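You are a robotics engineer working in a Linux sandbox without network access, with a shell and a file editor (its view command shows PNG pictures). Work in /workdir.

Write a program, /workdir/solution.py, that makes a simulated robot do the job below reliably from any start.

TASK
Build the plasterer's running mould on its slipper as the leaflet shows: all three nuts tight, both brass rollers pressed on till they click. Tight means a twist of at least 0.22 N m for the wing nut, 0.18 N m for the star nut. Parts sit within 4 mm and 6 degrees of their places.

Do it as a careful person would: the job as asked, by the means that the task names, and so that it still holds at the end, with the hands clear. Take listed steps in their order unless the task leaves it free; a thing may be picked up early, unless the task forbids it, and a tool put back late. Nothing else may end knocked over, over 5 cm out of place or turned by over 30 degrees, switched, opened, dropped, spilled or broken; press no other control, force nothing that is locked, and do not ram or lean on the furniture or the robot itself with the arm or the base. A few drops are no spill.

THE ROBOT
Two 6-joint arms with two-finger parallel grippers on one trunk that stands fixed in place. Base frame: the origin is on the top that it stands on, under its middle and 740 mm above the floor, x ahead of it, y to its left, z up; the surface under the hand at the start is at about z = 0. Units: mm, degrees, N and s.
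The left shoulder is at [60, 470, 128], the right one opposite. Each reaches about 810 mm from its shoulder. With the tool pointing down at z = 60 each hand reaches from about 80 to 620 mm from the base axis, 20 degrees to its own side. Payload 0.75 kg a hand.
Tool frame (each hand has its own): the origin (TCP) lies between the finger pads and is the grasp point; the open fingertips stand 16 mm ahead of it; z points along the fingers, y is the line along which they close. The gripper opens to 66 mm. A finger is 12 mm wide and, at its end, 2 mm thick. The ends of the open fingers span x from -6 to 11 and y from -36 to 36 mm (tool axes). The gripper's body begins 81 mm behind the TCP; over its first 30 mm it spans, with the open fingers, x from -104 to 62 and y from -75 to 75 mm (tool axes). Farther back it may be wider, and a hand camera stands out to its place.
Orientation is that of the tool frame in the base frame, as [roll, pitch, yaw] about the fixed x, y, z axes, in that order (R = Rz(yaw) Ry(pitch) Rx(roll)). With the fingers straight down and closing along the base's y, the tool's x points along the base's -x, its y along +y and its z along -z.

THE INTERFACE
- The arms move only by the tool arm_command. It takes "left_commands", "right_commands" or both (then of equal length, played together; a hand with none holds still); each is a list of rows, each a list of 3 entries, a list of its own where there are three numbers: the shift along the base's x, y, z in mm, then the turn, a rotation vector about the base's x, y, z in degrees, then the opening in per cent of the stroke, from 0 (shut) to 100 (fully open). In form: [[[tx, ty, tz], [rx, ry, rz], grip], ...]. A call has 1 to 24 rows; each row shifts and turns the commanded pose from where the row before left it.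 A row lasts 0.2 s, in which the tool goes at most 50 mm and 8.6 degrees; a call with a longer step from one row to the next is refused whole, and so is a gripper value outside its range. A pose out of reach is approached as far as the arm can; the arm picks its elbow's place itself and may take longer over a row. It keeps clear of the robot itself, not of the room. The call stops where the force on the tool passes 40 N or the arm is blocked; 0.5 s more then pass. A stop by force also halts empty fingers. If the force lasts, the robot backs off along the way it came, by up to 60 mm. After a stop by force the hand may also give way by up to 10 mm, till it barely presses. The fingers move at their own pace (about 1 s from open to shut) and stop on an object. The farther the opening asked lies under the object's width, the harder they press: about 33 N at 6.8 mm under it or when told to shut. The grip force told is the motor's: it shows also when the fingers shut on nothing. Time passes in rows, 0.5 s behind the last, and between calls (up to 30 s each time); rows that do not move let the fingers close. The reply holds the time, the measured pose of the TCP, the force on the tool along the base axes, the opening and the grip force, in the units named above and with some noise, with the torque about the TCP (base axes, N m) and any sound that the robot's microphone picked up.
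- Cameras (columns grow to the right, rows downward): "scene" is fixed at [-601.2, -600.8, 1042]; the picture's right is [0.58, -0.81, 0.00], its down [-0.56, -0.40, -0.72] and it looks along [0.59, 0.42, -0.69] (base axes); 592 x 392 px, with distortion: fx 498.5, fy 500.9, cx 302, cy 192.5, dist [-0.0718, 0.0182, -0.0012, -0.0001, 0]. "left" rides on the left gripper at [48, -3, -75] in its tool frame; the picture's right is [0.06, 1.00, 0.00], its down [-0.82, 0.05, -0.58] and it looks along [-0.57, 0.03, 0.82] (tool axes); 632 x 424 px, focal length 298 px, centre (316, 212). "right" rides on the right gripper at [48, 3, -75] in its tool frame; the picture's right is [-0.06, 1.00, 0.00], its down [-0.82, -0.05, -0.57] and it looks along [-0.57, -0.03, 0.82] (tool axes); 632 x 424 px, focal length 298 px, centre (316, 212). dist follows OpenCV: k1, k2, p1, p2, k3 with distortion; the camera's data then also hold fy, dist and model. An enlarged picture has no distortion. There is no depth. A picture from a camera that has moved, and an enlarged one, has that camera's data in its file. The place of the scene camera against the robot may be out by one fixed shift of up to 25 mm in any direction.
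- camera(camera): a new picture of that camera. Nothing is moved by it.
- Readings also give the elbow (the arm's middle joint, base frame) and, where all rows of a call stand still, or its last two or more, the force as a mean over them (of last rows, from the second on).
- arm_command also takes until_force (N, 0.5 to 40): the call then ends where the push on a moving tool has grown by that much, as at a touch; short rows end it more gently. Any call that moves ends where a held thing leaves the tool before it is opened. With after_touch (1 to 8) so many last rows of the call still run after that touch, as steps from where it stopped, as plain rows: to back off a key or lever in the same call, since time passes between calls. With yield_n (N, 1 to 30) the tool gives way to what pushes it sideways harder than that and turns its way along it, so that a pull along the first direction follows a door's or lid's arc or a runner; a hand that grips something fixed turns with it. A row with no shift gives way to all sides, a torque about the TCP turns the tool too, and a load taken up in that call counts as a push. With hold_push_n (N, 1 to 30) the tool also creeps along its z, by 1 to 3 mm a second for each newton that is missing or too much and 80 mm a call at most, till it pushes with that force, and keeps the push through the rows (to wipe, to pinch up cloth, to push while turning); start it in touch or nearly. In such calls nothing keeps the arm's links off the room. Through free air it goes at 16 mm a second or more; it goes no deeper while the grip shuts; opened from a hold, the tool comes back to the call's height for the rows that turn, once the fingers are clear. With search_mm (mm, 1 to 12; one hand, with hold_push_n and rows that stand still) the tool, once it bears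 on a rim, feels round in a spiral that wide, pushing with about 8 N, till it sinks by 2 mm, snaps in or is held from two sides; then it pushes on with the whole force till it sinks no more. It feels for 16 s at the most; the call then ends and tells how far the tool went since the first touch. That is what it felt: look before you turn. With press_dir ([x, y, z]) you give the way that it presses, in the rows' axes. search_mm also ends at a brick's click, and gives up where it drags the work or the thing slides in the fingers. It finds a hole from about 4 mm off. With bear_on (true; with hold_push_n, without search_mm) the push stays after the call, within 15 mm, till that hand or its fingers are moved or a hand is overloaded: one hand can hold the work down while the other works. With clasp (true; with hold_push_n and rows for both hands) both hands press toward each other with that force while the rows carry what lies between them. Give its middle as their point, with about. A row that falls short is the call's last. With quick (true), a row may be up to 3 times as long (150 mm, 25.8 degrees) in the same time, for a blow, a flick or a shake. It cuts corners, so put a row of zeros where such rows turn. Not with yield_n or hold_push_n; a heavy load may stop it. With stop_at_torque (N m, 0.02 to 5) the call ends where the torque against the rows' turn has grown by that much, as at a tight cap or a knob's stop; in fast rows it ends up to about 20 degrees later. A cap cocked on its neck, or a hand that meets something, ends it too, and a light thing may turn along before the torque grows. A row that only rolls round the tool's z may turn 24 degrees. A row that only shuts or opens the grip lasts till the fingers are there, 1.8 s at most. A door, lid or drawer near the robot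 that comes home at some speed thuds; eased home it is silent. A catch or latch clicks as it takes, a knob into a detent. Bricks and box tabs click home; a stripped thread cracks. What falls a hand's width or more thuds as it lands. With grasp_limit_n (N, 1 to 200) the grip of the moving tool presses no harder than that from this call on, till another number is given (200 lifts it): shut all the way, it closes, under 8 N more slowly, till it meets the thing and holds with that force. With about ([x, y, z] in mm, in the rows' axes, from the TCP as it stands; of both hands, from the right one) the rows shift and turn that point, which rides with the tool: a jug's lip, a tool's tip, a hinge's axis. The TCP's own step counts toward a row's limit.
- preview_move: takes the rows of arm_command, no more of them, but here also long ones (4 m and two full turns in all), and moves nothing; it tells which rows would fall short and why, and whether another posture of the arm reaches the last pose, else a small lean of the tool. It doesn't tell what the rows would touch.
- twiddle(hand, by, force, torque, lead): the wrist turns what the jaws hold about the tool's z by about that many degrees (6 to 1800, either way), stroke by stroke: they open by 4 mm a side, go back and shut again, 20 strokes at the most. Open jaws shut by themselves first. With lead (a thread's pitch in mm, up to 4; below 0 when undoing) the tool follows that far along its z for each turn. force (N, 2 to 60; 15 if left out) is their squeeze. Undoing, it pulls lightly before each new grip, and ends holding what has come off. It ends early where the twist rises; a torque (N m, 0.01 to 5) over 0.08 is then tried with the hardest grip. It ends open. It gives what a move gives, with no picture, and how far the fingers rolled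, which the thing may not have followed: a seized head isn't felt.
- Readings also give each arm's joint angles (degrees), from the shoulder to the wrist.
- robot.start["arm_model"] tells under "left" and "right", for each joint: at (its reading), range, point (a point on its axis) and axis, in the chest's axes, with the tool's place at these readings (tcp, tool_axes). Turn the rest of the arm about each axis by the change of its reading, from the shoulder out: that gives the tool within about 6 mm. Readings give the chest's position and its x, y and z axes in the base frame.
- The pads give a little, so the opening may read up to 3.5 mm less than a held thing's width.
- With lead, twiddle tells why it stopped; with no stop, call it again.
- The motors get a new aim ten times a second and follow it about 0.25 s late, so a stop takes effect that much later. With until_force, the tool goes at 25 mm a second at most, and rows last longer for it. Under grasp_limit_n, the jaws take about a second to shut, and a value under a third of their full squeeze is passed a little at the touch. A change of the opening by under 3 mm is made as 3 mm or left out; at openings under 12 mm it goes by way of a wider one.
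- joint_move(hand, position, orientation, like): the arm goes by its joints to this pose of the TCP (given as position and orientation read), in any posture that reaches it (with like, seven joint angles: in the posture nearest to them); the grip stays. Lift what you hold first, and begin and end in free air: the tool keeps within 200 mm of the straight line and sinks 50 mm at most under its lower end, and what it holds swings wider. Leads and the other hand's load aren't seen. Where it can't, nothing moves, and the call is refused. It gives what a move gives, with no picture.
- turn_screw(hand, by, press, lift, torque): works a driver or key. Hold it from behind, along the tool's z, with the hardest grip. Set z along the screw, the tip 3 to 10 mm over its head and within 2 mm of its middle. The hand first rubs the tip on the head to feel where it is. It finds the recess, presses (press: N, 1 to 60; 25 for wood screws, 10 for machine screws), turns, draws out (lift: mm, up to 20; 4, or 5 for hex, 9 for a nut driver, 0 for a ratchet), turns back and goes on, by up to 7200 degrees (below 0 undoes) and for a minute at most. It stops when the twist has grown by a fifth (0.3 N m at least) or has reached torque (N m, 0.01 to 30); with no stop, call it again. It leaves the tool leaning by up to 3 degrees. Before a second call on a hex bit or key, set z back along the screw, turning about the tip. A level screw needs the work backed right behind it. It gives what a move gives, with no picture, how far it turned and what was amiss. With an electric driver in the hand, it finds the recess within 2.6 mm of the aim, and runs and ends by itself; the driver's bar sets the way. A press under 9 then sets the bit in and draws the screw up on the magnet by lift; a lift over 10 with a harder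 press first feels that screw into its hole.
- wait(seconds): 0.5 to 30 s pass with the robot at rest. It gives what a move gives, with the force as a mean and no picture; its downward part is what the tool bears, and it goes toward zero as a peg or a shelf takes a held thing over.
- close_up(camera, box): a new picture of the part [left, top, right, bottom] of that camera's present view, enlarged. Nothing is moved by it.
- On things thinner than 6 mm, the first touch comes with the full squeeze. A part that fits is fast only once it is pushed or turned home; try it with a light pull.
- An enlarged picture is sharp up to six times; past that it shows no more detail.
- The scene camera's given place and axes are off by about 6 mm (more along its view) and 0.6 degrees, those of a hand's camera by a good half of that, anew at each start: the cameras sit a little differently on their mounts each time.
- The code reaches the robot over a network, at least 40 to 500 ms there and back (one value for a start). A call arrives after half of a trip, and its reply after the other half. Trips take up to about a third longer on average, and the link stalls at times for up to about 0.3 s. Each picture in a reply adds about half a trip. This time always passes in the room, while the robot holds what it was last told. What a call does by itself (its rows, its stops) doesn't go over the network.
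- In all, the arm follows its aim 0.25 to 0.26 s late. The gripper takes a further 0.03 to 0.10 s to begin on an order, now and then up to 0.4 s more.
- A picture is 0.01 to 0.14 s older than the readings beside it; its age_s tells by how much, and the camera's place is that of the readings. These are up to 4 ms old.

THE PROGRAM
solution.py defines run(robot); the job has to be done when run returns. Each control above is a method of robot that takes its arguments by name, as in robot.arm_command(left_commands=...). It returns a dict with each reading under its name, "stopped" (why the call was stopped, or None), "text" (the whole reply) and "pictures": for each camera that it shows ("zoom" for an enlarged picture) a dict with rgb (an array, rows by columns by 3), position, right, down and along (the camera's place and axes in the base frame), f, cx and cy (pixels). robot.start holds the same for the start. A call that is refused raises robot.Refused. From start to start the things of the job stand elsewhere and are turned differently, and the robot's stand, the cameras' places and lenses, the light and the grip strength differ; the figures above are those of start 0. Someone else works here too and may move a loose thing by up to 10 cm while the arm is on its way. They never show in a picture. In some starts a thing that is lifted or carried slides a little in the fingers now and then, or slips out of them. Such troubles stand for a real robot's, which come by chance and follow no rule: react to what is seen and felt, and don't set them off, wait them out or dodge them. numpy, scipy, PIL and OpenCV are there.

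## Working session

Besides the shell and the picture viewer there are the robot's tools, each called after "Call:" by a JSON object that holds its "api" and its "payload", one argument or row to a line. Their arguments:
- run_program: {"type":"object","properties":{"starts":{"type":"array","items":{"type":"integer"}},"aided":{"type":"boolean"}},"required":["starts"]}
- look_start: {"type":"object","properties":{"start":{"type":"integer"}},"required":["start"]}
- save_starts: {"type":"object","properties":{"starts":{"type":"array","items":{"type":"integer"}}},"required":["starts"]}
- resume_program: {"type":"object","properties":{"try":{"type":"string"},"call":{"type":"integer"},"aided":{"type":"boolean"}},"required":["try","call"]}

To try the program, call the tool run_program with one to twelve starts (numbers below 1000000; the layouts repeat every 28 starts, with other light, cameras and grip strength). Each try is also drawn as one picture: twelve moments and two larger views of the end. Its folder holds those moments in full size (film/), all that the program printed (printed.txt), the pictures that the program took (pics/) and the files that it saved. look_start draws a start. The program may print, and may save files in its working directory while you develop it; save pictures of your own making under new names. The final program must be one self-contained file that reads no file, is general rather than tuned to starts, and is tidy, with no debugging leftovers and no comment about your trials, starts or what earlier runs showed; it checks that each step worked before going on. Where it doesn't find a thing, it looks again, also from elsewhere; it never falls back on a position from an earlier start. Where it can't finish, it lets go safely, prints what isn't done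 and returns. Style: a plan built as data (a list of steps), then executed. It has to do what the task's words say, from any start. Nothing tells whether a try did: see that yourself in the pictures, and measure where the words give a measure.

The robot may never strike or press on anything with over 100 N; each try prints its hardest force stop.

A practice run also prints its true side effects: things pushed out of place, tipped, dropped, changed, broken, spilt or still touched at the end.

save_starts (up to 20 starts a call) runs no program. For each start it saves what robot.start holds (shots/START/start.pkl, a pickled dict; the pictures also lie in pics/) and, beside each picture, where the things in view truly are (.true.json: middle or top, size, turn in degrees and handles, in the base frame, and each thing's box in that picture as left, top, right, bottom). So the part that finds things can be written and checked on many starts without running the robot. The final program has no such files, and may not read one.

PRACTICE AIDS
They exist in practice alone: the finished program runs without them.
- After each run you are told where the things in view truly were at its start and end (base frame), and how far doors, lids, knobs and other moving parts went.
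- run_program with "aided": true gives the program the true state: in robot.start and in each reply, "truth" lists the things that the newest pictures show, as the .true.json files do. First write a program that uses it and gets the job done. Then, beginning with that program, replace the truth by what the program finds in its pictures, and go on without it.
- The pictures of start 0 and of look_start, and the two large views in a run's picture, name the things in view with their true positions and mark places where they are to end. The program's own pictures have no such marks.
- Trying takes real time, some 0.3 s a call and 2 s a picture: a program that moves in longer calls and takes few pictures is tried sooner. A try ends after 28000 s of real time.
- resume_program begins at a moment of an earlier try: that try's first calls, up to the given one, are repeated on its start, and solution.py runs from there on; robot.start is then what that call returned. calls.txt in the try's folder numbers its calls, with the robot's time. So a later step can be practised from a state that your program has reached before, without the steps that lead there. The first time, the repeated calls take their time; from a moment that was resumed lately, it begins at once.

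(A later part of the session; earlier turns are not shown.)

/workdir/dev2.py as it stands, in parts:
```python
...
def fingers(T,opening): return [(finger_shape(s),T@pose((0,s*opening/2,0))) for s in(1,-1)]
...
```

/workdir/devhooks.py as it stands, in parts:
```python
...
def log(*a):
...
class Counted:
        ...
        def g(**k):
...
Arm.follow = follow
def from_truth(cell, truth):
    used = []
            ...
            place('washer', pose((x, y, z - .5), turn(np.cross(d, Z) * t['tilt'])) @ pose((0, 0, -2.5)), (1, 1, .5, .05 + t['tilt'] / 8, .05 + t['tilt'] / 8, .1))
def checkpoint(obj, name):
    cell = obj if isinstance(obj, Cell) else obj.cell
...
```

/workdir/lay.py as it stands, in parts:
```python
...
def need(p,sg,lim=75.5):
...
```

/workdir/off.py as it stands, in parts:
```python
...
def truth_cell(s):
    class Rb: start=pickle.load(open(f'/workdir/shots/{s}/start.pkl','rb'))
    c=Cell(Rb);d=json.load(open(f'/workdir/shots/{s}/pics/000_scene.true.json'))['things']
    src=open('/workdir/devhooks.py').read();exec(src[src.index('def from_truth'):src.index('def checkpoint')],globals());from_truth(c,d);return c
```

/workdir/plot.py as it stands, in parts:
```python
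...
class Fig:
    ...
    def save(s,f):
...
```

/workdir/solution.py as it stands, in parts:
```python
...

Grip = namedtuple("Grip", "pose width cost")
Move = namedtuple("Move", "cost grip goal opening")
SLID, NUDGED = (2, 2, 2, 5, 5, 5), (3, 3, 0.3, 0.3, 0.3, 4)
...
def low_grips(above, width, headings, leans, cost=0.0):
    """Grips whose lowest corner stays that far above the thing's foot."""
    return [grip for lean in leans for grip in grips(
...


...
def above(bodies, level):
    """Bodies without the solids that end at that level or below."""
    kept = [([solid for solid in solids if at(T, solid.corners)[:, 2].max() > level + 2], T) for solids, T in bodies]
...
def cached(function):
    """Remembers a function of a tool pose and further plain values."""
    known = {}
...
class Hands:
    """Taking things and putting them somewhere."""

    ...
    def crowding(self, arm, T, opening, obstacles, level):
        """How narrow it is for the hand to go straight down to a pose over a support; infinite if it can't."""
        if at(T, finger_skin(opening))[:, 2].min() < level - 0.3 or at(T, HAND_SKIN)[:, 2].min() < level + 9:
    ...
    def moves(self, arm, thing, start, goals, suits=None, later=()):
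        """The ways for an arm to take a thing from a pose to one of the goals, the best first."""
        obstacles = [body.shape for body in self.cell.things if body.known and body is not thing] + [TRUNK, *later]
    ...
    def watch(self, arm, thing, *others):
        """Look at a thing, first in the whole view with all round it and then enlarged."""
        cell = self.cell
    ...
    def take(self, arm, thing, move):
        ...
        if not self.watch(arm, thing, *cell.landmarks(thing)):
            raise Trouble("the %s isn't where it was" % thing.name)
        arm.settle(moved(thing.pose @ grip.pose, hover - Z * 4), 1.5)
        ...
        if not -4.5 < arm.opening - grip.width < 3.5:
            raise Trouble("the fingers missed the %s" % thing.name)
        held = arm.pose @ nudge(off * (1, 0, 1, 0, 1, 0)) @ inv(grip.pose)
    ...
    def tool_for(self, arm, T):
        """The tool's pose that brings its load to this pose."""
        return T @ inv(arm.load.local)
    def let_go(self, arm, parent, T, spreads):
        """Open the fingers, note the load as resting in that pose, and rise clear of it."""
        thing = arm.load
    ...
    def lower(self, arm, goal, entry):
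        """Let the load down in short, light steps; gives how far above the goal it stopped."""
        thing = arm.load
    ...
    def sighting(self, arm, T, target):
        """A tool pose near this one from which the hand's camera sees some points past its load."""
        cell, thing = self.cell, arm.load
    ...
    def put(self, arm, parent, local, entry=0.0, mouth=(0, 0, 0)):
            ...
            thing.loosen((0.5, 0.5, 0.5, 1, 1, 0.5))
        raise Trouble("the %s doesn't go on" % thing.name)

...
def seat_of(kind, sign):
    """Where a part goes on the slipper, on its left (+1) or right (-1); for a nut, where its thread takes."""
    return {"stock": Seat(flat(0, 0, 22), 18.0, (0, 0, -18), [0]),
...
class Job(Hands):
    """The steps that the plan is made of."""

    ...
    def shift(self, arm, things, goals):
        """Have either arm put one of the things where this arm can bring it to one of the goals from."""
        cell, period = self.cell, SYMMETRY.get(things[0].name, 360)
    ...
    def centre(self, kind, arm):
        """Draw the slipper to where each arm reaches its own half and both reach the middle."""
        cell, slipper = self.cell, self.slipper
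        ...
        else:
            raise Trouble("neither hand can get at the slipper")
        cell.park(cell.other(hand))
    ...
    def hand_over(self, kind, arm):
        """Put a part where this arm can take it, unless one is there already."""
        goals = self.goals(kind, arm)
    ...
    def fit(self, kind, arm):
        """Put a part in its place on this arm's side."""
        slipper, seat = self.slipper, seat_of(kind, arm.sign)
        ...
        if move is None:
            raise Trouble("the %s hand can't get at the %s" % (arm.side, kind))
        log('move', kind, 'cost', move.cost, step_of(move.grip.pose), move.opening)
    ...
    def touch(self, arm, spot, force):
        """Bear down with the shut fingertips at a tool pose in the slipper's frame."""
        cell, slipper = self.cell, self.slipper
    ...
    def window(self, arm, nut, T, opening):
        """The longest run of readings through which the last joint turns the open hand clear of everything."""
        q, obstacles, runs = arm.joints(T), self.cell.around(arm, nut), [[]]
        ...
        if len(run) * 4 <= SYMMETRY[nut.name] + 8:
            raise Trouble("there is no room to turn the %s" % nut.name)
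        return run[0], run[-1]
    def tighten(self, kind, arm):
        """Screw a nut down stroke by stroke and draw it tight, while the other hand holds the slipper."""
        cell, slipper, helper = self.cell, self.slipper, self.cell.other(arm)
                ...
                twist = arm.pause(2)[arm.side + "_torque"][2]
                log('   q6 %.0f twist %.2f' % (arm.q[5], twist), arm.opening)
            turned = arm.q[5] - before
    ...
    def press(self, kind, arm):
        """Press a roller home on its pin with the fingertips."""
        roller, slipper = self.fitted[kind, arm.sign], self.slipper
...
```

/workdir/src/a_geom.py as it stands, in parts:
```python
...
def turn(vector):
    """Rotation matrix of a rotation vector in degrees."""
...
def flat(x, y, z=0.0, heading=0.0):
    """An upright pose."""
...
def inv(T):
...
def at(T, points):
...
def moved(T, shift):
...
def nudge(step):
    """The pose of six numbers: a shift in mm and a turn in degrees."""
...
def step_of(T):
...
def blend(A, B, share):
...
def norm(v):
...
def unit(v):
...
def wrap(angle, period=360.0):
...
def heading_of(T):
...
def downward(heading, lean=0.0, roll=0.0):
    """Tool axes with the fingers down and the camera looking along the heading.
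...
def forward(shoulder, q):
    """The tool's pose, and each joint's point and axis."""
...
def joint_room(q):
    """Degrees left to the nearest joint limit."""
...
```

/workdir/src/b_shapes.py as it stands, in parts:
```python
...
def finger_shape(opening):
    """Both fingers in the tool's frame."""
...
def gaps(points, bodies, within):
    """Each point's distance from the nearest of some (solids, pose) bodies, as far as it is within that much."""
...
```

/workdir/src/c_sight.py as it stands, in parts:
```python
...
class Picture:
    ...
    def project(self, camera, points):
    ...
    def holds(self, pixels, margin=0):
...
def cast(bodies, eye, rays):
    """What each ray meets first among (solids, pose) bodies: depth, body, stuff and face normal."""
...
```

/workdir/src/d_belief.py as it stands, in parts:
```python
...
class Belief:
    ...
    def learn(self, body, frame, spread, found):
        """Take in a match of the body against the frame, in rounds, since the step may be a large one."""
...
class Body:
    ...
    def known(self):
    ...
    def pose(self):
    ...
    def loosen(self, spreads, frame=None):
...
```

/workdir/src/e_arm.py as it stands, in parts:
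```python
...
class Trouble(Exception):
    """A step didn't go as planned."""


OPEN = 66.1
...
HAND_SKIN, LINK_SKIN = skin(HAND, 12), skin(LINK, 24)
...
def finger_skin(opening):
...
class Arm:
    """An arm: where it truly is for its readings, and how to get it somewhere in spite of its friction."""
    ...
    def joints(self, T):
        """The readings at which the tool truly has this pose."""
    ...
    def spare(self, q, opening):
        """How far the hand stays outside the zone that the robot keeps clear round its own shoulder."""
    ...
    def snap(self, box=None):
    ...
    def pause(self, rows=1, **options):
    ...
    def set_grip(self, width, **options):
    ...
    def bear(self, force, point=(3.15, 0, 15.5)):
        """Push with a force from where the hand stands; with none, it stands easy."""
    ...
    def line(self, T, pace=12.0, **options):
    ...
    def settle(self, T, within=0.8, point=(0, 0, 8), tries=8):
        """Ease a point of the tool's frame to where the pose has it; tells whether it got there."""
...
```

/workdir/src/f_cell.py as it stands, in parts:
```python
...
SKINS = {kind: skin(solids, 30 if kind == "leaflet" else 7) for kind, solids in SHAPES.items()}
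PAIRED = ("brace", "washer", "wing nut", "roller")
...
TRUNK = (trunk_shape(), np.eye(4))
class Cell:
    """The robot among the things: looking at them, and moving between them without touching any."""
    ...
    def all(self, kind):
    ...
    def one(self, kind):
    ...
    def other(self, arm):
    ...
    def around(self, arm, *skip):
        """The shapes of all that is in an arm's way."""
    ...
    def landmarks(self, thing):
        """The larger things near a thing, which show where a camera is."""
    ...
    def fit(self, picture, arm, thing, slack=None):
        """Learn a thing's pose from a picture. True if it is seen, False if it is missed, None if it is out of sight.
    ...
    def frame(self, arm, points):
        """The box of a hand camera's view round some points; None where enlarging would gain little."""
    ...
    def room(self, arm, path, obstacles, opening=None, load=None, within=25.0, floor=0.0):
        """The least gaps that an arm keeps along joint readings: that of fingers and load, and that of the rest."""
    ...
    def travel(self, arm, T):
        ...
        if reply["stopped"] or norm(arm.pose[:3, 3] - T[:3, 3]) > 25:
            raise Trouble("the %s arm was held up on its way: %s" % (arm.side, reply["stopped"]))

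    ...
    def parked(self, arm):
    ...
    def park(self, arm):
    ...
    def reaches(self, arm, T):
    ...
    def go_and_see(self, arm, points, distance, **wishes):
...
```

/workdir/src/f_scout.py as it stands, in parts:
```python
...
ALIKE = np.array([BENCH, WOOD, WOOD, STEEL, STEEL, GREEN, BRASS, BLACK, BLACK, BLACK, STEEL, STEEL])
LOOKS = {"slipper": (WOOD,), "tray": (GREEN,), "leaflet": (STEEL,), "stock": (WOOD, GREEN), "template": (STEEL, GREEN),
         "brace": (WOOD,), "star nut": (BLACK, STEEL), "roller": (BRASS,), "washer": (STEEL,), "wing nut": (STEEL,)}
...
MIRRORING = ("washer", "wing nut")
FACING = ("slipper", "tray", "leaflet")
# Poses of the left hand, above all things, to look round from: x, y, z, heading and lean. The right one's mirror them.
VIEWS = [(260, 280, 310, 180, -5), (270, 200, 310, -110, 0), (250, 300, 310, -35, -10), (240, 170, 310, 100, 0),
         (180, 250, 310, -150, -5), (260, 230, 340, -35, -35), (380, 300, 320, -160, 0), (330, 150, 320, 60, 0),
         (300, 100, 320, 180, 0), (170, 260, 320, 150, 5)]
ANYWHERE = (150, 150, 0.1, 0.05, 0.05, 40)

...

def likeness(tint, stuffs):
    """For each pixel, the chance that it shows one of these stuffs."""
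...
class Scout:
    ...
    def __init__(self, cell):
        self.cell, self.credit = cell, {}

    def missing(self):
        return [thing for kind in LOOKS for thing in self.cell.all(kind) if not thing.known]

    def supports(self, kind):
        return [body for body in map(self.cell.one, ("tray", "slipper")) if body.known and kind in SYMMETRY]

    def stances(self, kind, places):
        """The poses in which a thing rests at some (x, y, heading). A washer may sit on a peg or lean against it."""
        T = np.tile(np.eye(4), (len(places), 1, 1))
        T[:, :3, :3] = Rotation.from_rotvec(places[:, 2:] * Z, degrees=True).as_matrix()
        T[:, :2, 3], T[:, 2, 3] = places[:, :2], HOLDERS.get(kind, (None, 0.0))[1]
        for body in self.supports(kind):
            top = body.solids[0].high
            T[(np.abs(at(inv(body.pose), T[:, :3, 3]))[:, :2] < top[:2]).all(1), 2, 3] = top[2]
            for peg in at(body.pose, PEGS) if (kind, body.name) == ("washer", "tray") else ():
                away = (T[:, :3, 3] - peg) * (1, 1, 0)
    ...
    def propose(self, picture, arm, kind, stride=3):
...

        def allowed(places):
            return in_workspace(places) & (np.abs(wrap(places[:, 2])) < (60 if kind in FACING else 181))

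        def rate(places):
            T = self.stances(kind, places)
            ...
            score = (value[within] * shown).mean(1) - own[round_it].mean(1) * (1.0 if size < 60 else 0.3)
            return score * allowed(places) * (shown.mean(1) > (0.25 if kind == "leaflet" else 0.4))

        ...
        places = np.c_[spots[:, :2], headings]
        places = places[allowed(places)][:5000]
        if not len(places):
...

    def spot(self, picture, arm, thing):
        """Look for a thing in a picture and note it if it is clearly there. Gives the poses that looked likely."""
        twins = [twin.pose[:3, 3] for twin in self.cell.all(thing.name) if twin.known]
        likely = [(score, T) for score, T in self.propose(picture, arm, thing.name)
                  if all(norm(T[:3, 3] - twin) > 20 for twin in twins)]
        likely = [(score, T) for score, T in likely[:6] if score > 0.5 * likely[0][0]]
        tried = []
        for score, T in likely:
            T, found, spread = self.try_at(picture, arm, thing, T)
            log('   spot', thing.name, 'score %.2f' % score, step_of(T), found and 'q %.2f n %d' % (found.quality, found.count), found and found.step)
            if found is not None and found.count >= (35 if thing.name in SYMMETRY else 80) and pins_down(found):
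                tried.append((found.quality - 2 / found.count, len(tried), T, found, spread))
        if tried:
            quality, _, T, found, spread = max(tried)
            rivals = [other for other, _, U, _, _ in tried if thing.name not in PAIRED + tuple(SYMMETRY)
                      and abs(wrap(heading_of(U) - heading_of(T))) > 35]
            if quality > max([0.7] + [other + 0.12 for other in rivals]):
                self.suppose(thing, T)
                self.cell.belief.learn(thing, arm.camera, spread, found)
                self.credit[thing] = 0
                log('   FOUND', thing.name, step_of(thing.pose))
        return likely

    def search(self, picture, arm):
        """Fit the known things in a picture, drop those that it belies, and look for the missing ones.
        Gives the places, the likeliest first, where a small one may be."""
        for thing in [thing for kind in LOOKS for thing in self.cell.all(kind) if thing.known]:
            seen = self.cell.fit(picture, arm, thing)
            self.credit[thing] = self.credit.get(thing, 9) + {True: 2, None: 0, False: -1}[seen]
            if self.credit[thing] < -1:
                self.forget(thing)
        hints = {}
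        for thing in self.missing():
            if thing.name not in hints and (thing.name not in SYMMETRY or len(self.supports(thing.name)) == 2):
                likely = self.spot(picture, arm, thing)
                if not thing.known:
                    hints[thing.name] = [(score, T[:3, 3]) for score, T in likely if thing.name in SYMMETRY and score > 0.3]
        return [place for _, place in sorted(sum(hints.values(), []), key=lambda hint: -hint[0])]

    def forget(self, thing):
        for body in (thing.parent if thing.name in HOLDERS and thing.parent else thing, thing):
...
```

```bash
cd /workdir && ls runs/030_start60/ov | head -5; grep -h "fit .* tray" runs/030_start60/log.txt runs/030_start66/log.txt runs/030_start61/log.txt | cut -c1-60; python3 - <<'P'
from PIL import Image
import glob
P
```

```text
0000_left.jpg
0000_right.jpg
0007_right.jpg
0008_right.jpg
0009_right.jpg
[7 13s]   fit 7 right tray q 0.91 n 190 step [-0.95 -0.56 -0
[9 13s]   fit 9 right tray q 0.73 n 112 step [-0.2   0.   -0
[12 50s]   fit 12 right tray q 0.70 n 147 step [-0.09  0.05 
[15 50s]   fit 15 right tray q 0.98 n 195 step [-1.   -0.1  
[26 107s]   fit 26 left tray q 0.94 n 68 step [ 0.15 -0.73 -
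[27 107s]   fit 27 left tray q 1.00 n 173 step [-0.56 -1.2  
[54 159s]   fit 54 left tray q 0.94 n 15 step [-0.09 -0.02  
[7 12s]   fit 7 right tray q 0.87 n 194 step [-0.63 -0.59 -0
[12 47s]   fit 12 right tray q 0.71 n 135 step [ 0.2  -0.35 
[23 86s]   fit 23 left tray q 0.98 n 66 step [ 0.21 -0.48  0
[10 33s]   fit 10 right tray q 0.96 n 212 step [-0.55  0.05 
[12 33s]   fit 12 right tray q 0.97 n 207 step [-0.05 -0.1  
[25 103s]   fit 25 left tray q 0.96 n 56 step [ 0.22 -0.35 -
[26 103s]   fit 26 left tray q 0.90 n 174 step [-0.62 -0.77 
[82 227s]   fit 82 right tray q 0.87 n 70 step [-2.6  -1.57 
[83 227s]   fit 83 right tray q 0.93 n 157 step [-0.24  0.21
```

```bash
cd /workdir && python3 - <<'P'
from PIL import Image
ims=[Image.open('runs/030_start60/ov/%04d_right.jpg'%k) for k in (7,9,12)]
W=Image.new('RGB',(1896,848))
for i,m in enumerate(ims):
    W.paste(m,(632*i,0))
W=W.crop((0,0,1896,424)); W.save('v/a.jpg',quality=92)
P
```

```text
(no output)
```

View /workdir/v/a.jpg

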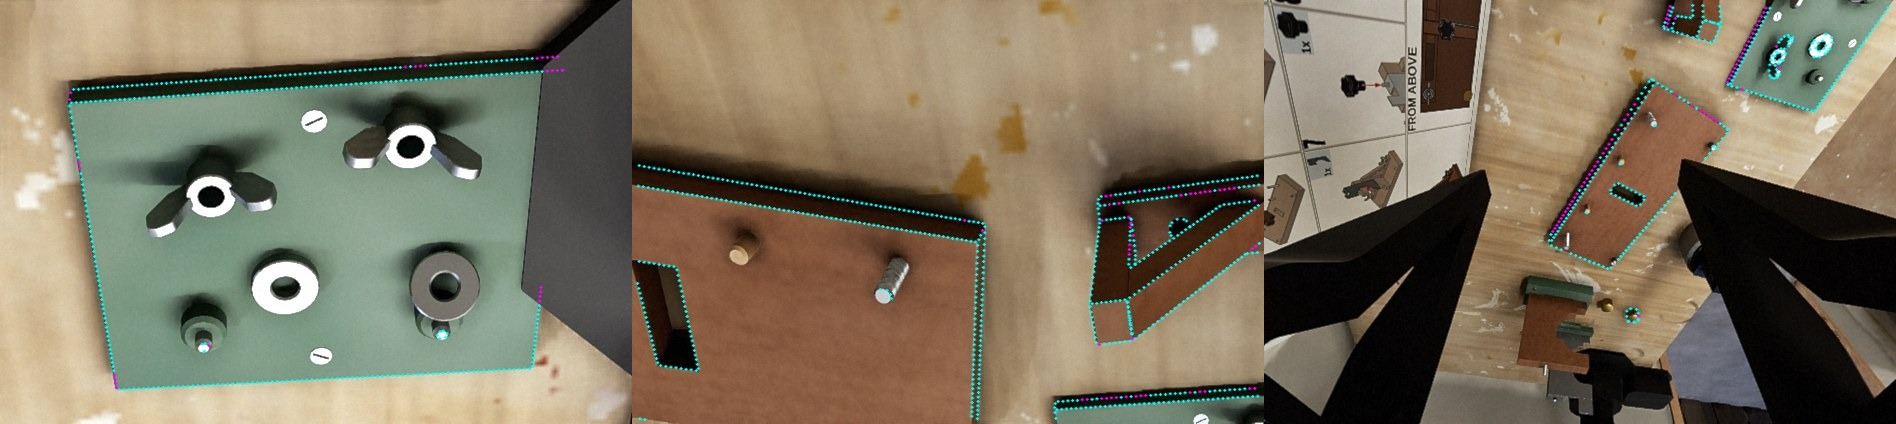

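```bash
cd /workdir && grep -h "stroke\|twist\|window\|tight\|STEP\|force\|press" runs/027_start1/log.txt | grep -v "fit " | sed 's/  */ /g' | cut -c1-150 | tail -62; ls runs | tr '\n' ' '; cat t7.py | head -30
```

```text
[8 27s] STEP 0 centre slipper left real 35
[28 55s] STEP 1 hand_over brace left real 73
[282 429s] STEP 8 tighten wing nut right real 657
[342 529s] STEP 10 tighten wing nut left real 819
[407 620s] STEP 13 tighten star nut left real 985
[414 633s] window -166 166
[425 647s] stroke 0 grip 32.6 q6 -139 nut [ 12.05 0.2 155.02] S [205.46 -3.7 -0.58]
[434 664s] stroke 1 grip 32.6 q6 -134 nut [ 12.09 0.19 153.97] S [205.47 -3.68 -0.65]
[443 682s] stroke 2 grip 32.6 q6 -135 nut [ 12.15 0.16 152.96] S [205.64 -3.66 -0.65]
[453 701s] stroke 3 grip 32.6 q6 -134 nut [ 12.17 0.18 151.95] S [205.53 -3.66 -0.69]
[461 716s] stroke 4 grip 32.6 q6 -134 nut [ 12.15 0.21 150.95] S [205.34 -3.56 -0.71]
[469 732s] stroke 5 grip 32.6 q6 -135 nut [ 12.15 0.22 149.98] S [205.2 -3.53 -0.7 ]
[478 749s] stroke 6 grip 32.6 q6 -135 nut [ 12.16 0.23 149.02] S [205.38 -3.57 -0.69]
[486 765s] stroke 7 grip 32.6 q6 -134 nut [ 12.18 0.26 148.13] S [205.37 -3.3 -0.74]
[491 773s] q6 -7 twist 0.12 32.6
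[493 775s] q6 -4 twist 0.15 32.6
[495 778s] q6 0 twist 0.24 32.6
[497 780s] q6 4 twist 0.26 32.6
[499 782s] q6 8 twist 0.33 32.6
[501 784s] q6 11 twist 0.38 32.6
[503 786s] q6 15 twist 0.38 32.6
[505 788s] q6 19 twist 0.34 32.6
[507 790s] q6 25 twist 0.14 31.4
[509 792s] q6 29 twist 0.08 30.4
[511 795s] q6 33 twist 0.15 29.8
[513 797s] q6 36 twist 0.20 29.1
[515 799s] q6 40 twist 0.20 28.5
[517 801s] q6 44 twist 0.31 28.5
[519 803s] q6 48 twist 0.39 28.5
[521 806s] q6 51 twist 0.44 28.5
[527 812s] tight star nut 0.44 [ 12.1 0.16 148.41]
[556 852s] STEP 15 press roller left real 1522
[556 852s] press (np.float64(inf), 0)
[565 865s] force 8 [-1.1, 0.0, 14.7] [-50.14 115.31 41.62] ['stopped', 'text', 'time', 'chest position', 'chest axes', 'truth', 'pictures']
[567 867s] force 12 [0.1, -3.1, 16.5] [-50.41 114.91 40.92] ['stopped', 'text', 'time', 'chest position', 'chest axes', 'truth', 'pictures']
[569 869s] force 16 [0.2, -2.7, 23.8] [-50.41 114.91 40.92] ['stopped', 'text', 'time', 'chest position', 'chest axes', 'truth', 'pictures']
[571 872s] force 20 [0.3, -1.1, 28.8] [-50.38 114.93 40.89] ['stopped', 'text', 'time', 'chest position', 'chest axes', 'truth', 'pictures']
[573 874s] force 25 [0.2, -1.3, 34.0] [-50.48 114.94 40.89] ['stopped', 'text', 'time', 'chest position', 'chest axes', 'truth', 'pictures']
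[575 876s] force 30 [-0.5, -1.0, 39.5] [-50.44 114.96 40.87] ['stopped', 'text', 'time', 'chest position', 'chest axes', 'truth', 'pictures']
[578 878s] pressed [-50.1 115.1 23.31 -0.03 0. -0.06]
002_start0 003_start2 004_start2 005_start2 006_start0 006_start10 006_start2 007_start2 007_start5 007_start9 008_start0 009_start2 010_start2 011_start2 012_start2 013_start2 014_start2 015_start2 016_start2 017_start10 017_start3 017_start5 018_start2 019_start2 020_start2 021_start2 022_start2 023_start2 024_start2 025_start2 026_start2 027_start1 027_start9 028_start9 029_start28 029_start31 029_start32 029_start33 029_start34 029_start35 029_start36 029_start38 029_start39 029_start40 029_start41 029_start57 030_start56 030_start59 030_start60 030_start61 030_start66 030_start67 030_start69 exec(open('off.py').read())
import collections
def cands(J,t,rolls=(-20,-10,0,10,20)):
    c=J.cell;R=c.right;obst=[b.shape for b in c.things if b.known and b is not t]+[TRUNK];out=[]
    for roll in rolls:
        for head in range(0,360,10):
            for lean in range(-60,61,5):
                axes=downward(head,lean)@turn(X*roll)
                T=t.pose@pose(Z*2.5-axes@PADS,axes)
                low=at(T,finger_skin(22))[:,2].min()
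                T=moved(T,Z*max(8.4-low,0))
                if at(inv(t.pose),at(T,finger_skin(22)))[:,2].min()>2.5 or J.strain(R,T)==np.inf: continue
                cr=J.crowding(R,T,28,above(obst,8),8)
                if cr<np.inf: out.append((roll,head,lean,J.strain(R,T),cr,R.spare(R.joints(T),28),T))
    return out
if __name__=='__main__':
  for s in (9,3,4,5,0,11,10,7,12):
    c=truth_cell(s);J=Job(c);J.slipper.local=flat(208,-5)
    for t in c.all('brace'): t.known=False
    for t in c.all('washer'):
        if not t.known or (t.pose[2,3]<9 and t.pose[1,3]>-315) or (t.pose[2,3]>17 and t.pose[1,3]>-315): continue
        o=cands(J,t);print(s,step_of(t.pose)[:3],'tilt %d'%tilt_of(t.pose))
        for roll in (-20,-10,0,10,20):
            v=sorted([x for x in o if x[0]==roll],key=lambda x:-min(x[5],12)+x[4])
            print('   ',roll,len(v),' | '.join('h%d l%d s%.1f c%.1f sp%.0f'%x[1:6] for x in v[:3]),flush=True)
```

```bash
cd /workdir && cp -r src old/src_1100 && python3 - <<'P'
import re
s=open('src/f_scout.py').read()
s=s.replace('''# Poses of the left hand, above all things, to look round from: x, y, z, heading and lean. The right one's mirror them.
VIEWS = [(260, 280, 310, 180, -5), (270, 200, 310, -110, 0), (250, 300, 310, -35, -10), (240, 170, 310, 100, 0),
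         (180, 250, 310, -150, -5), (260, 230, 340, -35, -35), (380, 300, 320, -160, 0), (330, 150, 320, 60, 0),
         (300, 100, 320, 180, 0), (170, 260, 320, 150, 5)]
''','''# Poses of the left hand, above all things, to look round from: x, y, z, heading and lean. The right one's mirror them.
FIRST_VIEWS = [(260, 280, 310, 180, -5), (270, 200, 310, -110, 0), (250, 300, 310, -35, -10)]
VIEW_RANGE = (160, 90, 310, -180, -30), (380, 340, 330, 180, 10)
SPOTS = np.array([(x, y, 10.0) for x in range(-50, 441, 20) for y in range(-420, 421, 20)])
''')
s=s.replace('''        self.cell, self.credit = cell, {}

    def missing(self):
        return [thing for kind in LOOKS for thing in self.cell.all(kind) if not thing.known]
''','''        self.cell, self.credit = cell, {}
        self.chances = {thing: np.ones(len(SPOTS)) for thing in cell.things}

    def missing(self, kinds=LOOKS):
        return [thing for kind in kinds for thing in self.cell.all(kind) if not thing.placed]

    def sought(self):
        """The missing things that can be looked for: small ones only once all that they may lie on is known."""
        return [thing for thing in self.missing() if thing.name not in SYMMETRY or len(self.supports(thing.name)) == 2]

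    def odds(self, thing):
        """How likely a missing thing is to be at each spot."""
        tray, odds = self.cell.one("tray"), self.chances[thing]
        if thing.name in MIRRORING and tray.known:
            odds = odds * (1 + 100 * over(tray, SPOTS))
        return odds / odds.sum()
''')
s=s.replace('''            top = body.solids[0].high
            T[(np.abs(at(inv(body.pose), T[:, :3, 3]))[:, :2] < top[:2]).all(1), 2, 3] = top[2]
''','''            T[over(body, T[:, :3, 3]), 2, 3] = body.solids[0].high[2]
''')
s=s.replace('''def likeness(''','''def over(body, points):
    """Whether points are over the board that a tray or slipper is."""
    return (np.abs(at(inv(body.pose), points))[..., :2] < body.solids[0].high[:2]).all(-1)


def likeness(''')
a=s.index('    def spot(self')
s=s[:a]+'''    def spot(self, picture, arm, thing):
        """Look for a thing in a picture and note it if it is clearly there. Gives the (score, pose) that looked likely."""
        twins = [twin.pose[:3, 3] for twin in self.cell.all(thing.name) if twin.known]
        likely = [(score, T) for score, T in self.propose(picture, arm, thing.name)
                  if all(norm(T[:3, 3] - twin) > 20 for twin in twins)]
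        likely = [(score, T) for score, T in likely[:6] if score > 0.5 * likely[0][0]]
        tried = []
        for score, T in likely:
            T, found, spread = self.try_at(picture, arm, thing, T)
            log('   spot', thing.name, 'score %.2f' % score, step_of(T), found and 'q %.2f n %d' % (found.quality, found.count), found and found.step)
            telling = found is not None and found.count >= (35 if thing.name in SYMMETRY else 80) and pins_down(found)
            if telling and allowed(thing.name, T[:2, 3], heading_of(T)):
                tried.append((found.quality - 2 / found.count, len(tried), T, found, spread))
        if tried:
            quality, _, T, found, spread = max(tried)
            rivals = [other + 0.12 for other, _, U, _, _ in tried if thing.name not in PAIRED + tuple(SYMMETRY)
                      and abs(wrap(heading_of(U) - heading_of(T))) > 35]
            if quality > max([0.6 if thing.name == "tray" else 0.7] + rivals):
                self.suppose(thing, T)
                self.cell.belief.learn(thing, arm.camera, spread, found)
                self.credit[thing] = 0
                log('   FOUND', thing.name, step_of(thing.pose))
        return likely

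    def shown(self, arm, T, picture):
        """For each spot, the chance that a thing there is made out in such a picture from this tool pose."""
        camera = T @ arm.camera.local
        pixels, depth = picture.project(camera, SPOTS)
        away = SPOTS - camera[:3, 3]
        far = np.linalg.norm(away, axis=1)
        bodies = [thing.shape for thing in self.cell.things if thing.known] + [TRUNK, (arm.fingers.solids, T)]
        clear = cast(bodies, camera[:3, 3], unit(away))[0] > far - 30
        return picture.holds(pixels, 25) * (depth > 20) * clear * np.minimum(0.6 * picture.f / far, 0.8)

    def search(self, picture, arm):
        """Fit the known things in a picture, drop those that it belies, and look for the missing ones.
        Gives the places, the likeliest first, where a small one may be."""
        for thing in [thing for kind in LOOKS for thing in self.cell.all(kind) if thing.known]:
            self.credit[thing] += {True: 2, None: 0, False: -1}[self.cell.fit(picture, arm, thing)]
            if self.credit[thing] < -1 and thing.parent is not self.cell.one("slipper") and thing is not arm.load:
                self.lose(thing)
        hints, missed = [], set()
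        for thing in self.missing():
            if thing.name not in missed and thing in self.sought():
                likely = self.spot(picture, arm, thing)
                if not thing.known:
                    missed.add(thing.name)
                    nearness = [np.linalg.norm(SPOTS - T[:3, 3], axis=1) < 30 for _, T in likely]
                    hints += [(score * self.odds(thing)[near].sum(), T[:3, 3]) for (score, T), near in zip(likely, nearness)
                              if thing.name in SYMMETRY and score > 0.3]
        shown = self.shown(arm, arm.pose, picture)
        for thing in self.missing(missed):
            self.chances[thing] *= 1 - shown
        return [place for _, place in sorted(hints, key=lambda hint: -hint[0])]

    def forget(self, thing):
        for body in (thing.parent if thing.name in HOLDERS and thing.parent else thing, thing):
            body.lose()

    def lose(self, thing):
        """Note that a thing isn't where it was, though likely not far off."""
        log('LOST', thing.name, step_of(thing.pose))
        self.chances[thing] = 1 + 200 * np.exp(-(np.linalg.norm((SPOTS - thing.pose[:3, 3])[:, :2], axis=1) / 90) ** 2)
        thing.lose()

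    def scan(self, arm, T):
        """Search a hand's whole view from a pose, and enlarged parts of it where small things may be."""
        cell, tray, enlarged = self.cell, self.cell.one("tray"), []
        cell.park(cell.other(arm))
        if arm.load is None and arm.grip < OPEN:
            arm.set_grip(OPEN)
        cell.travel(arm, T)
        arm.pause(2)
        picture = arm.snap()
        hints = self.search(picture, arm)
        if tray.known and self.missing(MIRRORING):
            hints.insert(0, tray.pose[:3, 3])
        for place in hints:
            wanted = any(thing.name in SYMMETRY for thing in self.sought()) and len(enlarged) < 3
            shown = picture.holds(picture.project(arm.camera.pose, place)[0], 10)
            if wanted and shown and all(norm(place - other) > 55 for other in enlarged):
                enlarged.append(place)
                self.search(arm.snap(cell.frame(arm, place + np.vstack([np.eye(3), -np.eye(3)]) * (70, 70, 20))), arm)

    @staticmethod
    def view(arm, x, y, z, heading, lean):
        return pose((x, y * arm.sign, z), downward(heading * arm.sign, lean))

    def find(self, kinds=LOOKS, views=14):
        """Look round, each time from where the most is to be hoped for, till no thing of these kinds is missing."""
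        cell = self.cell
        for _ in range(views):
            if not self.missing(kinds):
                break
            odds = sum(self.odds(thing) for thing in self.sought())
            poses = [(arm, self.view(arm, *view)) for arm in cell.arms for view in cell.rng.uniform(*VIEW_RANGE, (30, 5))]
            poses = [(arm, T) for arm, T in poses if joint_room(arm.joints(T)) > 3]
            self.scan(*max(poses, key=lambda view: odds @ self.shown(*view, view[0].view) * (0.8 if cell.parked(view[0]) else 1)))

    def survey(self):
        """Find all things, from several sides even if fewer would do, since that also shows the arms' errors."""
        cell = self.cell
        for arm in cell.arms:
            arm.line(moved(arm.pose, Z * max(310 - arm.pose[2, 3], 0)), 25)
        for arm in (cell.right, cell.left):
            for view in FIRST_VIEWS:
                self.scan(arm, self.view(arm, *view))
        self.find()
'''
s=s.replace('''        def allowed(places):
            return in_workspace(places) & (np.abs(wrap(places[:, 2])) < (60 if kind in FACING else 181))

''','')
s=s.replace('score * allowed(places) *','score * allowed(kind, places, places[:, 2]) *').replace('places = places[allowed(places)][:5000]','places = places[allowed(kind, places, headings)][:5000]')
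s=s.replace('''def over(body''','''def allowed(kind, places, headings):
    """Whether a thing may stand so: within the robot's workspace, and the large ones facing it."""
    return in_workspace(places) & (np.abs(wrap(headings)) < (60 if kind in FACING else 181))


def over(body''')
open('src/f_scout.py','w').write(s)
P
grep -n "forget" src/*.py
```

```text
src/f_scout.py:185:            self.forget(thing)
src/f_scout.py:247:    def forget(self, thing):
```

```bash
cd /workdir && python3 - <<'P'
s=open('src/f_scout.py').read()
s=s.replace("self.cell, self.credit = cell, {}\n","self.cell, self.credit = cell, dict.fromkeys(cell.things, 0)\n")
s=s.replace('''    def forget(self, thing):
        for body in (thing.parent if thing.name in HOLDERS and thing.parent else thing, thing):
            body.lose()

''','')
s=s.replace('''            self.forget(thing)
''','''            for body in [thing.parent] * (thing.name in HOLDERS) + [thing]:
                body.lose()
''')
open('src/f_scout.py','w').write(s)

s=open('src/e_arm.py').read()
s=s.replace('''    """A step didn't go as planned."""
''','''    """A step didn't go as planned; the things named with it have to be found anew."""

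    def __init__(self, text, *lost):
        super().__init__(text)
        self.lost = lost
''')
s=s.replace('''            thing.lose()
            raise Trouble("the %s slipped out of the fingers" % thing.name)''','''            raise Trouble("the %s slipped out of the fingers" % thing.name, thing)''')
open('src/e_arm.py','w').write(s)

s=open('src/f_cell.py').read()
s=s.replace('''            raise Trouble("the %s arm was held up on its way: %s" % (arm.side, reply["stopped"]))''',
'''            near = [thing for thing in self.things if thing.name in PAIRED + ("star nut",) and thing.known
                    and thing.parent is None and norm((thing.pose - arm.pose)[:3, 3]) < 150]
            raise Trouble("the %s arm was held up on its way" % arm.side, *near)''')
open('src/f_cell.py','w').write(s)
P
cat > src/g_hands.py <<'E'


# ---------------------------------------------------------------- grips

Grip = namedtuple("Grip", "pose width cost")
Move = namedtuple("Move", "cost grip goal opening")
SLID, NUDGED = (2, 2, 2, 6, 6, 6), (3, 3, 0.3, 0.3, 0.3, 4)
PADS, FINGERTIPS = np.array([3.15, 0.0, 10.5]), np.array([3.15, 0.0, 15.5])


def grips(point, width, headings, leans, cost=0.0, roll=0.0):
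    """Grips with the ends of the pads on both sides of a point."""
    return [Grip(pose(point - axes @ PADS, axes), width, cost + (lean / 35) ** 2)
            for heading in headings for lean in leans for axes in [downward(heading, lean) @ turn(X * roll)]]


def low_grips(above, width, headings, leans, cost=0.0):
    """Grips whose lowest corner stays that far above the thing's foot."""
    return [grip for lean in leans for grip in grips(
        Z * (above + 5 * np.sqrt(2) * np.cos(np.radians(abs(lean) - 45))), width, headings, [lean], cost)]


ALL_ROUND, LEANS = range(0, 360, 10), range(-56, 57, 4)
GRIPS = {
    "slipper": grips((41.7, 0, 17), 32.6, (90, 270), range(-12, 13, 6)),
    "stock": grips((14, 0, 106), 18, (0, 180), range(-28, 29, 7)),
    "template": grips((-42.5, -10.75, 137), 2.5, (0, 180), range(-28, 29, 7)),
    "brace": grips((0, 23, 54), 15.8, (90, 270), range(-42, 43, 7)),
    "washer": low_grips(0.4, 21.5, ALL_ROUND, LEANS)
    + [grip for roll in (-10, 10) for grip in grips(Z * 4.5, 22, ALL_ROUND, (-52, -46, -40, 40, 46, 52), 1.0, roll)],
    "wing nut": [grip for off in range(-30, 31, 10) for grip in low_grips(2.0, 15, (90 + off, 270 + off), LEANS, (off / 25) ** 2)]
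    + grips((0, 0, 16), 41, (0, 180), LEANS, 0.5),
    "star nut": [grip for off in (-10, 0, 10) for grip in grips((0, 0, 22.5), 29, range(30 + off, 380, 60), LEANS, abs(off) / 20)],
    "roller": low_grips(4.0, 24, ALL_ROUND, LEANS),
}


def above(bodies, level):
    """Bodies without the solids that end at that level or below."""
    kept = [([solid for solid in solids if at(T, solid.corners)[:, 2].max() > level + 2], T) for solids, T in bodies]
    return [body for body in kept if body[0]]


def overhang(T, opening, level):
    """How far a tool pose has to rise for the fingers to stay above a level."""
    return max(level + 0.3 - at(T, finger_skin(opening))[:, 2].min(), 0.0)


def cached(function):
    """Remembers a function of a tool pose and further plain values."""
    known = {}

    def lookup(T, *rest):
        key = (tuple(np.round(T[:3].ravel() * 20).astype(int)), rest)
        if key not in known:
            known[key] = function(T, *rest)
        return known[key]
    return lookup


# ---------------------------------------------------------------- taking and putting

class Hands:
    """Taking things and putting them somewhere."""

    def __init__(self, cell):
        self.cell, self.failures = cell, []

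    def footing(self, thing, T):
        """The level that the fingers have to stay above for a thing in this pose, and what stands higher."""
        tray = self.cell.one("tray")
        level = tray.solids[0].high[2] if over(tray, T[:3, 3]) else T[2, 3]
        return level, above([body.shape for body in self.cell.things if body.known and body is not thing] + [TRUNK], level)

    def strain(self, arm, T):
        """How ill a tool pose suits an arm; infinite where it is out of reach. Poses like those that failed count as ill."""
        q = arm.joints(T)
        if joint_room(q) < 1.0 or joint_room(arm.joints(moved(T, Z * 30))) < 0.3:
            return np.inf
        failed = sum(3 * np.exp(-(norm(step_of(inv(F) @ T)) / 18) ** 2) for F in self.failures)
        return failed + 1.0 / joint_room(q) + 0.3 * (q[3] / 60) ** 2 + (max(50 - q[2], 0) / 30) ** 2 + 0.2 * (q[5] / 170) ** 2

    def crowding(self, arm, T, opening, level, obstacles):
        """How narrow it is for the hand to go straight down to a pose over a support; infinite if it can't."""
        if overhang(T, opening, level) > 0.6 or at(T, HAND_SKIN)[:, 2].min() < level + 9:
            return np.inf
        path = [arm.joints(moved(T, Z * rise)) for rise in (0, 6, 15, 30)]
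        fingers, rest = self.cell.room(arm, path, obstacles, opening, within=16, floor=-16)
        pinched = (max(14 - arm.spare(path[0], opening), 0) / 6) ** 2
        return 3 / fingers + 12 / rest + pinched if fingers > 0.7 and rest > 4 else np.inf

    def ending(self, arm, T, width, level, obstacles):
        """How ill it suits to let go of a thing at this tool pose, or as much higher as the fingers need."""
        rise, cost = overhang(T, width + 8, level), self.strain(arm, T)
        if rise > 6 or cost == np.inf:
            return np.inf
        return cost + rise / 4 + self.crowding(arm, moved(T, Z * rise), width + 8, level, obstacles)

    def moves(self, arm, thing, start, goals):
        """The ways for an arm to take a thing from a pose to one of the goals, the best first."""
        here, there = self.footing(thing, start), self.footing(thing, goals[0])
        ending = cached(lambda T, width: self.ending(arm, T, width, *there))
        rated = sorted((grip.cost + self.strain(arm, start @ grip.pose), k) for k, grip in enumerate(GRIPS[thing.name]))
        found, bound = [], np.inf
        for cost, k in rated:
            if cost + 2.1 >= bound:
                break
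            grip, best = GRIPS[thing.name][k], (np.inf, OPEN)
            for slack in (5, 9, 14):
                opening = min(grip.width + slack, OPEN)
                crowding = self.crowding(arm, start @ grip.pose, opening, *here)
                if crowding == np.inf:
                    break
                best = min(best, (cost + 5 / slack + crowding, opening))
            if best[0] + 0.9 < bound:
                more, n = min((ending(goal @ grip.pose, grip.width), n) for n, goal in enumerate(goals))
                if more < np.inf:
                    found.append(Move(best[0] + more, grip, goals[n], best[1]))
                    tight = min(arm.spare(arm.joints(T @ grip.pose), best[1]) for T in (start, goals[n])) < 14
                    bound = min(bound, found[-1].cost + 3 * tight)
        return sorted(found, key=lambda move: move.cost)

    def passes(self, arm, T, opening):
        """Whether the robot's own check lets the hand go to a pose with this opening."""
        if arm.spare(arm.joints(T), opening) > 18:
            return True
        if abs(arm.grip - opening) > 0.5:
            arm.set_grip(opening)
        return self.cell.reaches(arm, T)

    def choose(self, arm, things, goals, limit=np.inf):
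        """The best way within a limit of cost to take one of the things to one of the goals: (thing, move) or None."""
        options = [(thing, move) for thing in things for move in self.moves(arm, thing, thing.pose, goals) if move.cost < limit]
        for thing, move in sorted(options, key=lambda option: option[1].cost)[:14]:
            if self.passes(arm, thing.pose @ move.grip.pose, move.opening):
                return thing, move
        return None

    def watch(self, arm, thing, *others):
        """Look at a thing, first in the whole view with all round it and then enlarged."""
        cell = self.cell
        slacks = {thing: SLID if thing.parent is arm else NUDGED}
        seen = cell.look(arm, [*others, thing], slacks=slacks)[thing]
        points = at(thing.pose, SKINS[thing.name])
        if cell.frame(arm, points) is not None:
            seen = cell.look(arm, [thing], points, slacks)[thing]
        return seen

    def confirm(self, arm, thing, *others):
        """Make sure that a thing is about where it should be, if need be from other sides."""
        for attempt in range(3):
            if self.watch(arm, thing, *others):
                return
            here = unit(thing.pose[:3, 3] - arm.camera.pose[:3, 3])
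            if attempt == 2 or not self.cell.go_and_see(arm, at(thing.pose, SKINS[thing.name][::20]), 170, liking=lambda ray: -ray @ here):
                raise Trouble("the %s isn't where it should be" % thing.name, thing)

    def approach(self, arm, thing, local, opening):
        """Bring the hand to 2 mm above a tool pose in a thing's frame, looking at the thing on the way."""
        cell = self.cell
        hover = Z * max(at(thing.pose, SKINS[thing.name])[:, 2].max() + 14 - at(thing.pose @ local, PADS)[2], 25)
        arm.set_grip(opening)
        cell.travel(arm, moved(thing.pose @ local, hover))
        arm.pause()
        if not self.watch(arm, thing, *cell.landmarks(thing)):
            self.failures.append(thing.pose @ local)
            raise Trouble("the %s isn't where it was" % thing.name, thing)
        if self.crowding(arm, thing.pose @ local, max(opening - 4, 0), *self.footing(thing, thing.pose)) == np.inf:
            raise Trouble("there is too little room at the %s" % thing.name)
        arm.settle(moved(thing.pose @ local, hover - Z * 4), 1.5)
        arm.line(moved(thing.pose @ local, Z * 4))
        cell.look(arm, [thing], at(thing.pose, SKINS[thing.name]))
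        arm.settle(moved(thing.pose @ local, Z * 2), 1.0, tries=3)

    def take(self, arm, thing, move):
        grip = move.grip
        self.cell.park(self.cell.other(arm))
        self.approach(arm, thing, grip.pose, move.opening)
        arm.line(thing.pose @ grip.pose, free=False)
        off = step_of(inv(arm.pose) @ thing.pose @ grip.pose)
        log('   off', off, arm.short)
        self.failures.append(arm.pose)
        if abs(off[1]) > (move.opening - grip.width) / 2 + 1 or norm(off[:3]) > (3.5 if thing.name == "washer" else 6):
            raise Trouble("the fingers don't get round the %s" % thing.name)
        arm.set_grip(0)
        if not -4.5 < arm.opening - grip.width < 4.5:
            raise Trouble("the fingers missed the %s" % thing.name, thing)
        self.failures.pop()
        held = arm.pose @ nudge(off * (1, 0, 1, 0, 1, 0)) @ inv(grip.pose)
        thing.put(arm, held, (1.2, 0.6, 1.2, 1.5 + abs(grip.pose[2, 1]) * 30, 3, 2), arm.pose @ pose(PADS))
        arm.load, arm.clamp = thing, arm.opening

    @staticmethod
    def lift(arm, height):
        arm.line(moved(arm.pose, Z * height))

    def grab(self, arm, thing, move):
        """Take a thing, lift it clear, and see how it lies in the fingers."""
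        self.take(arm, thing, move)
        self.lift(arm, {"stock": 40, "template": 25}.get(thing.name, 30))
        seen = self.watch(arm, thing)
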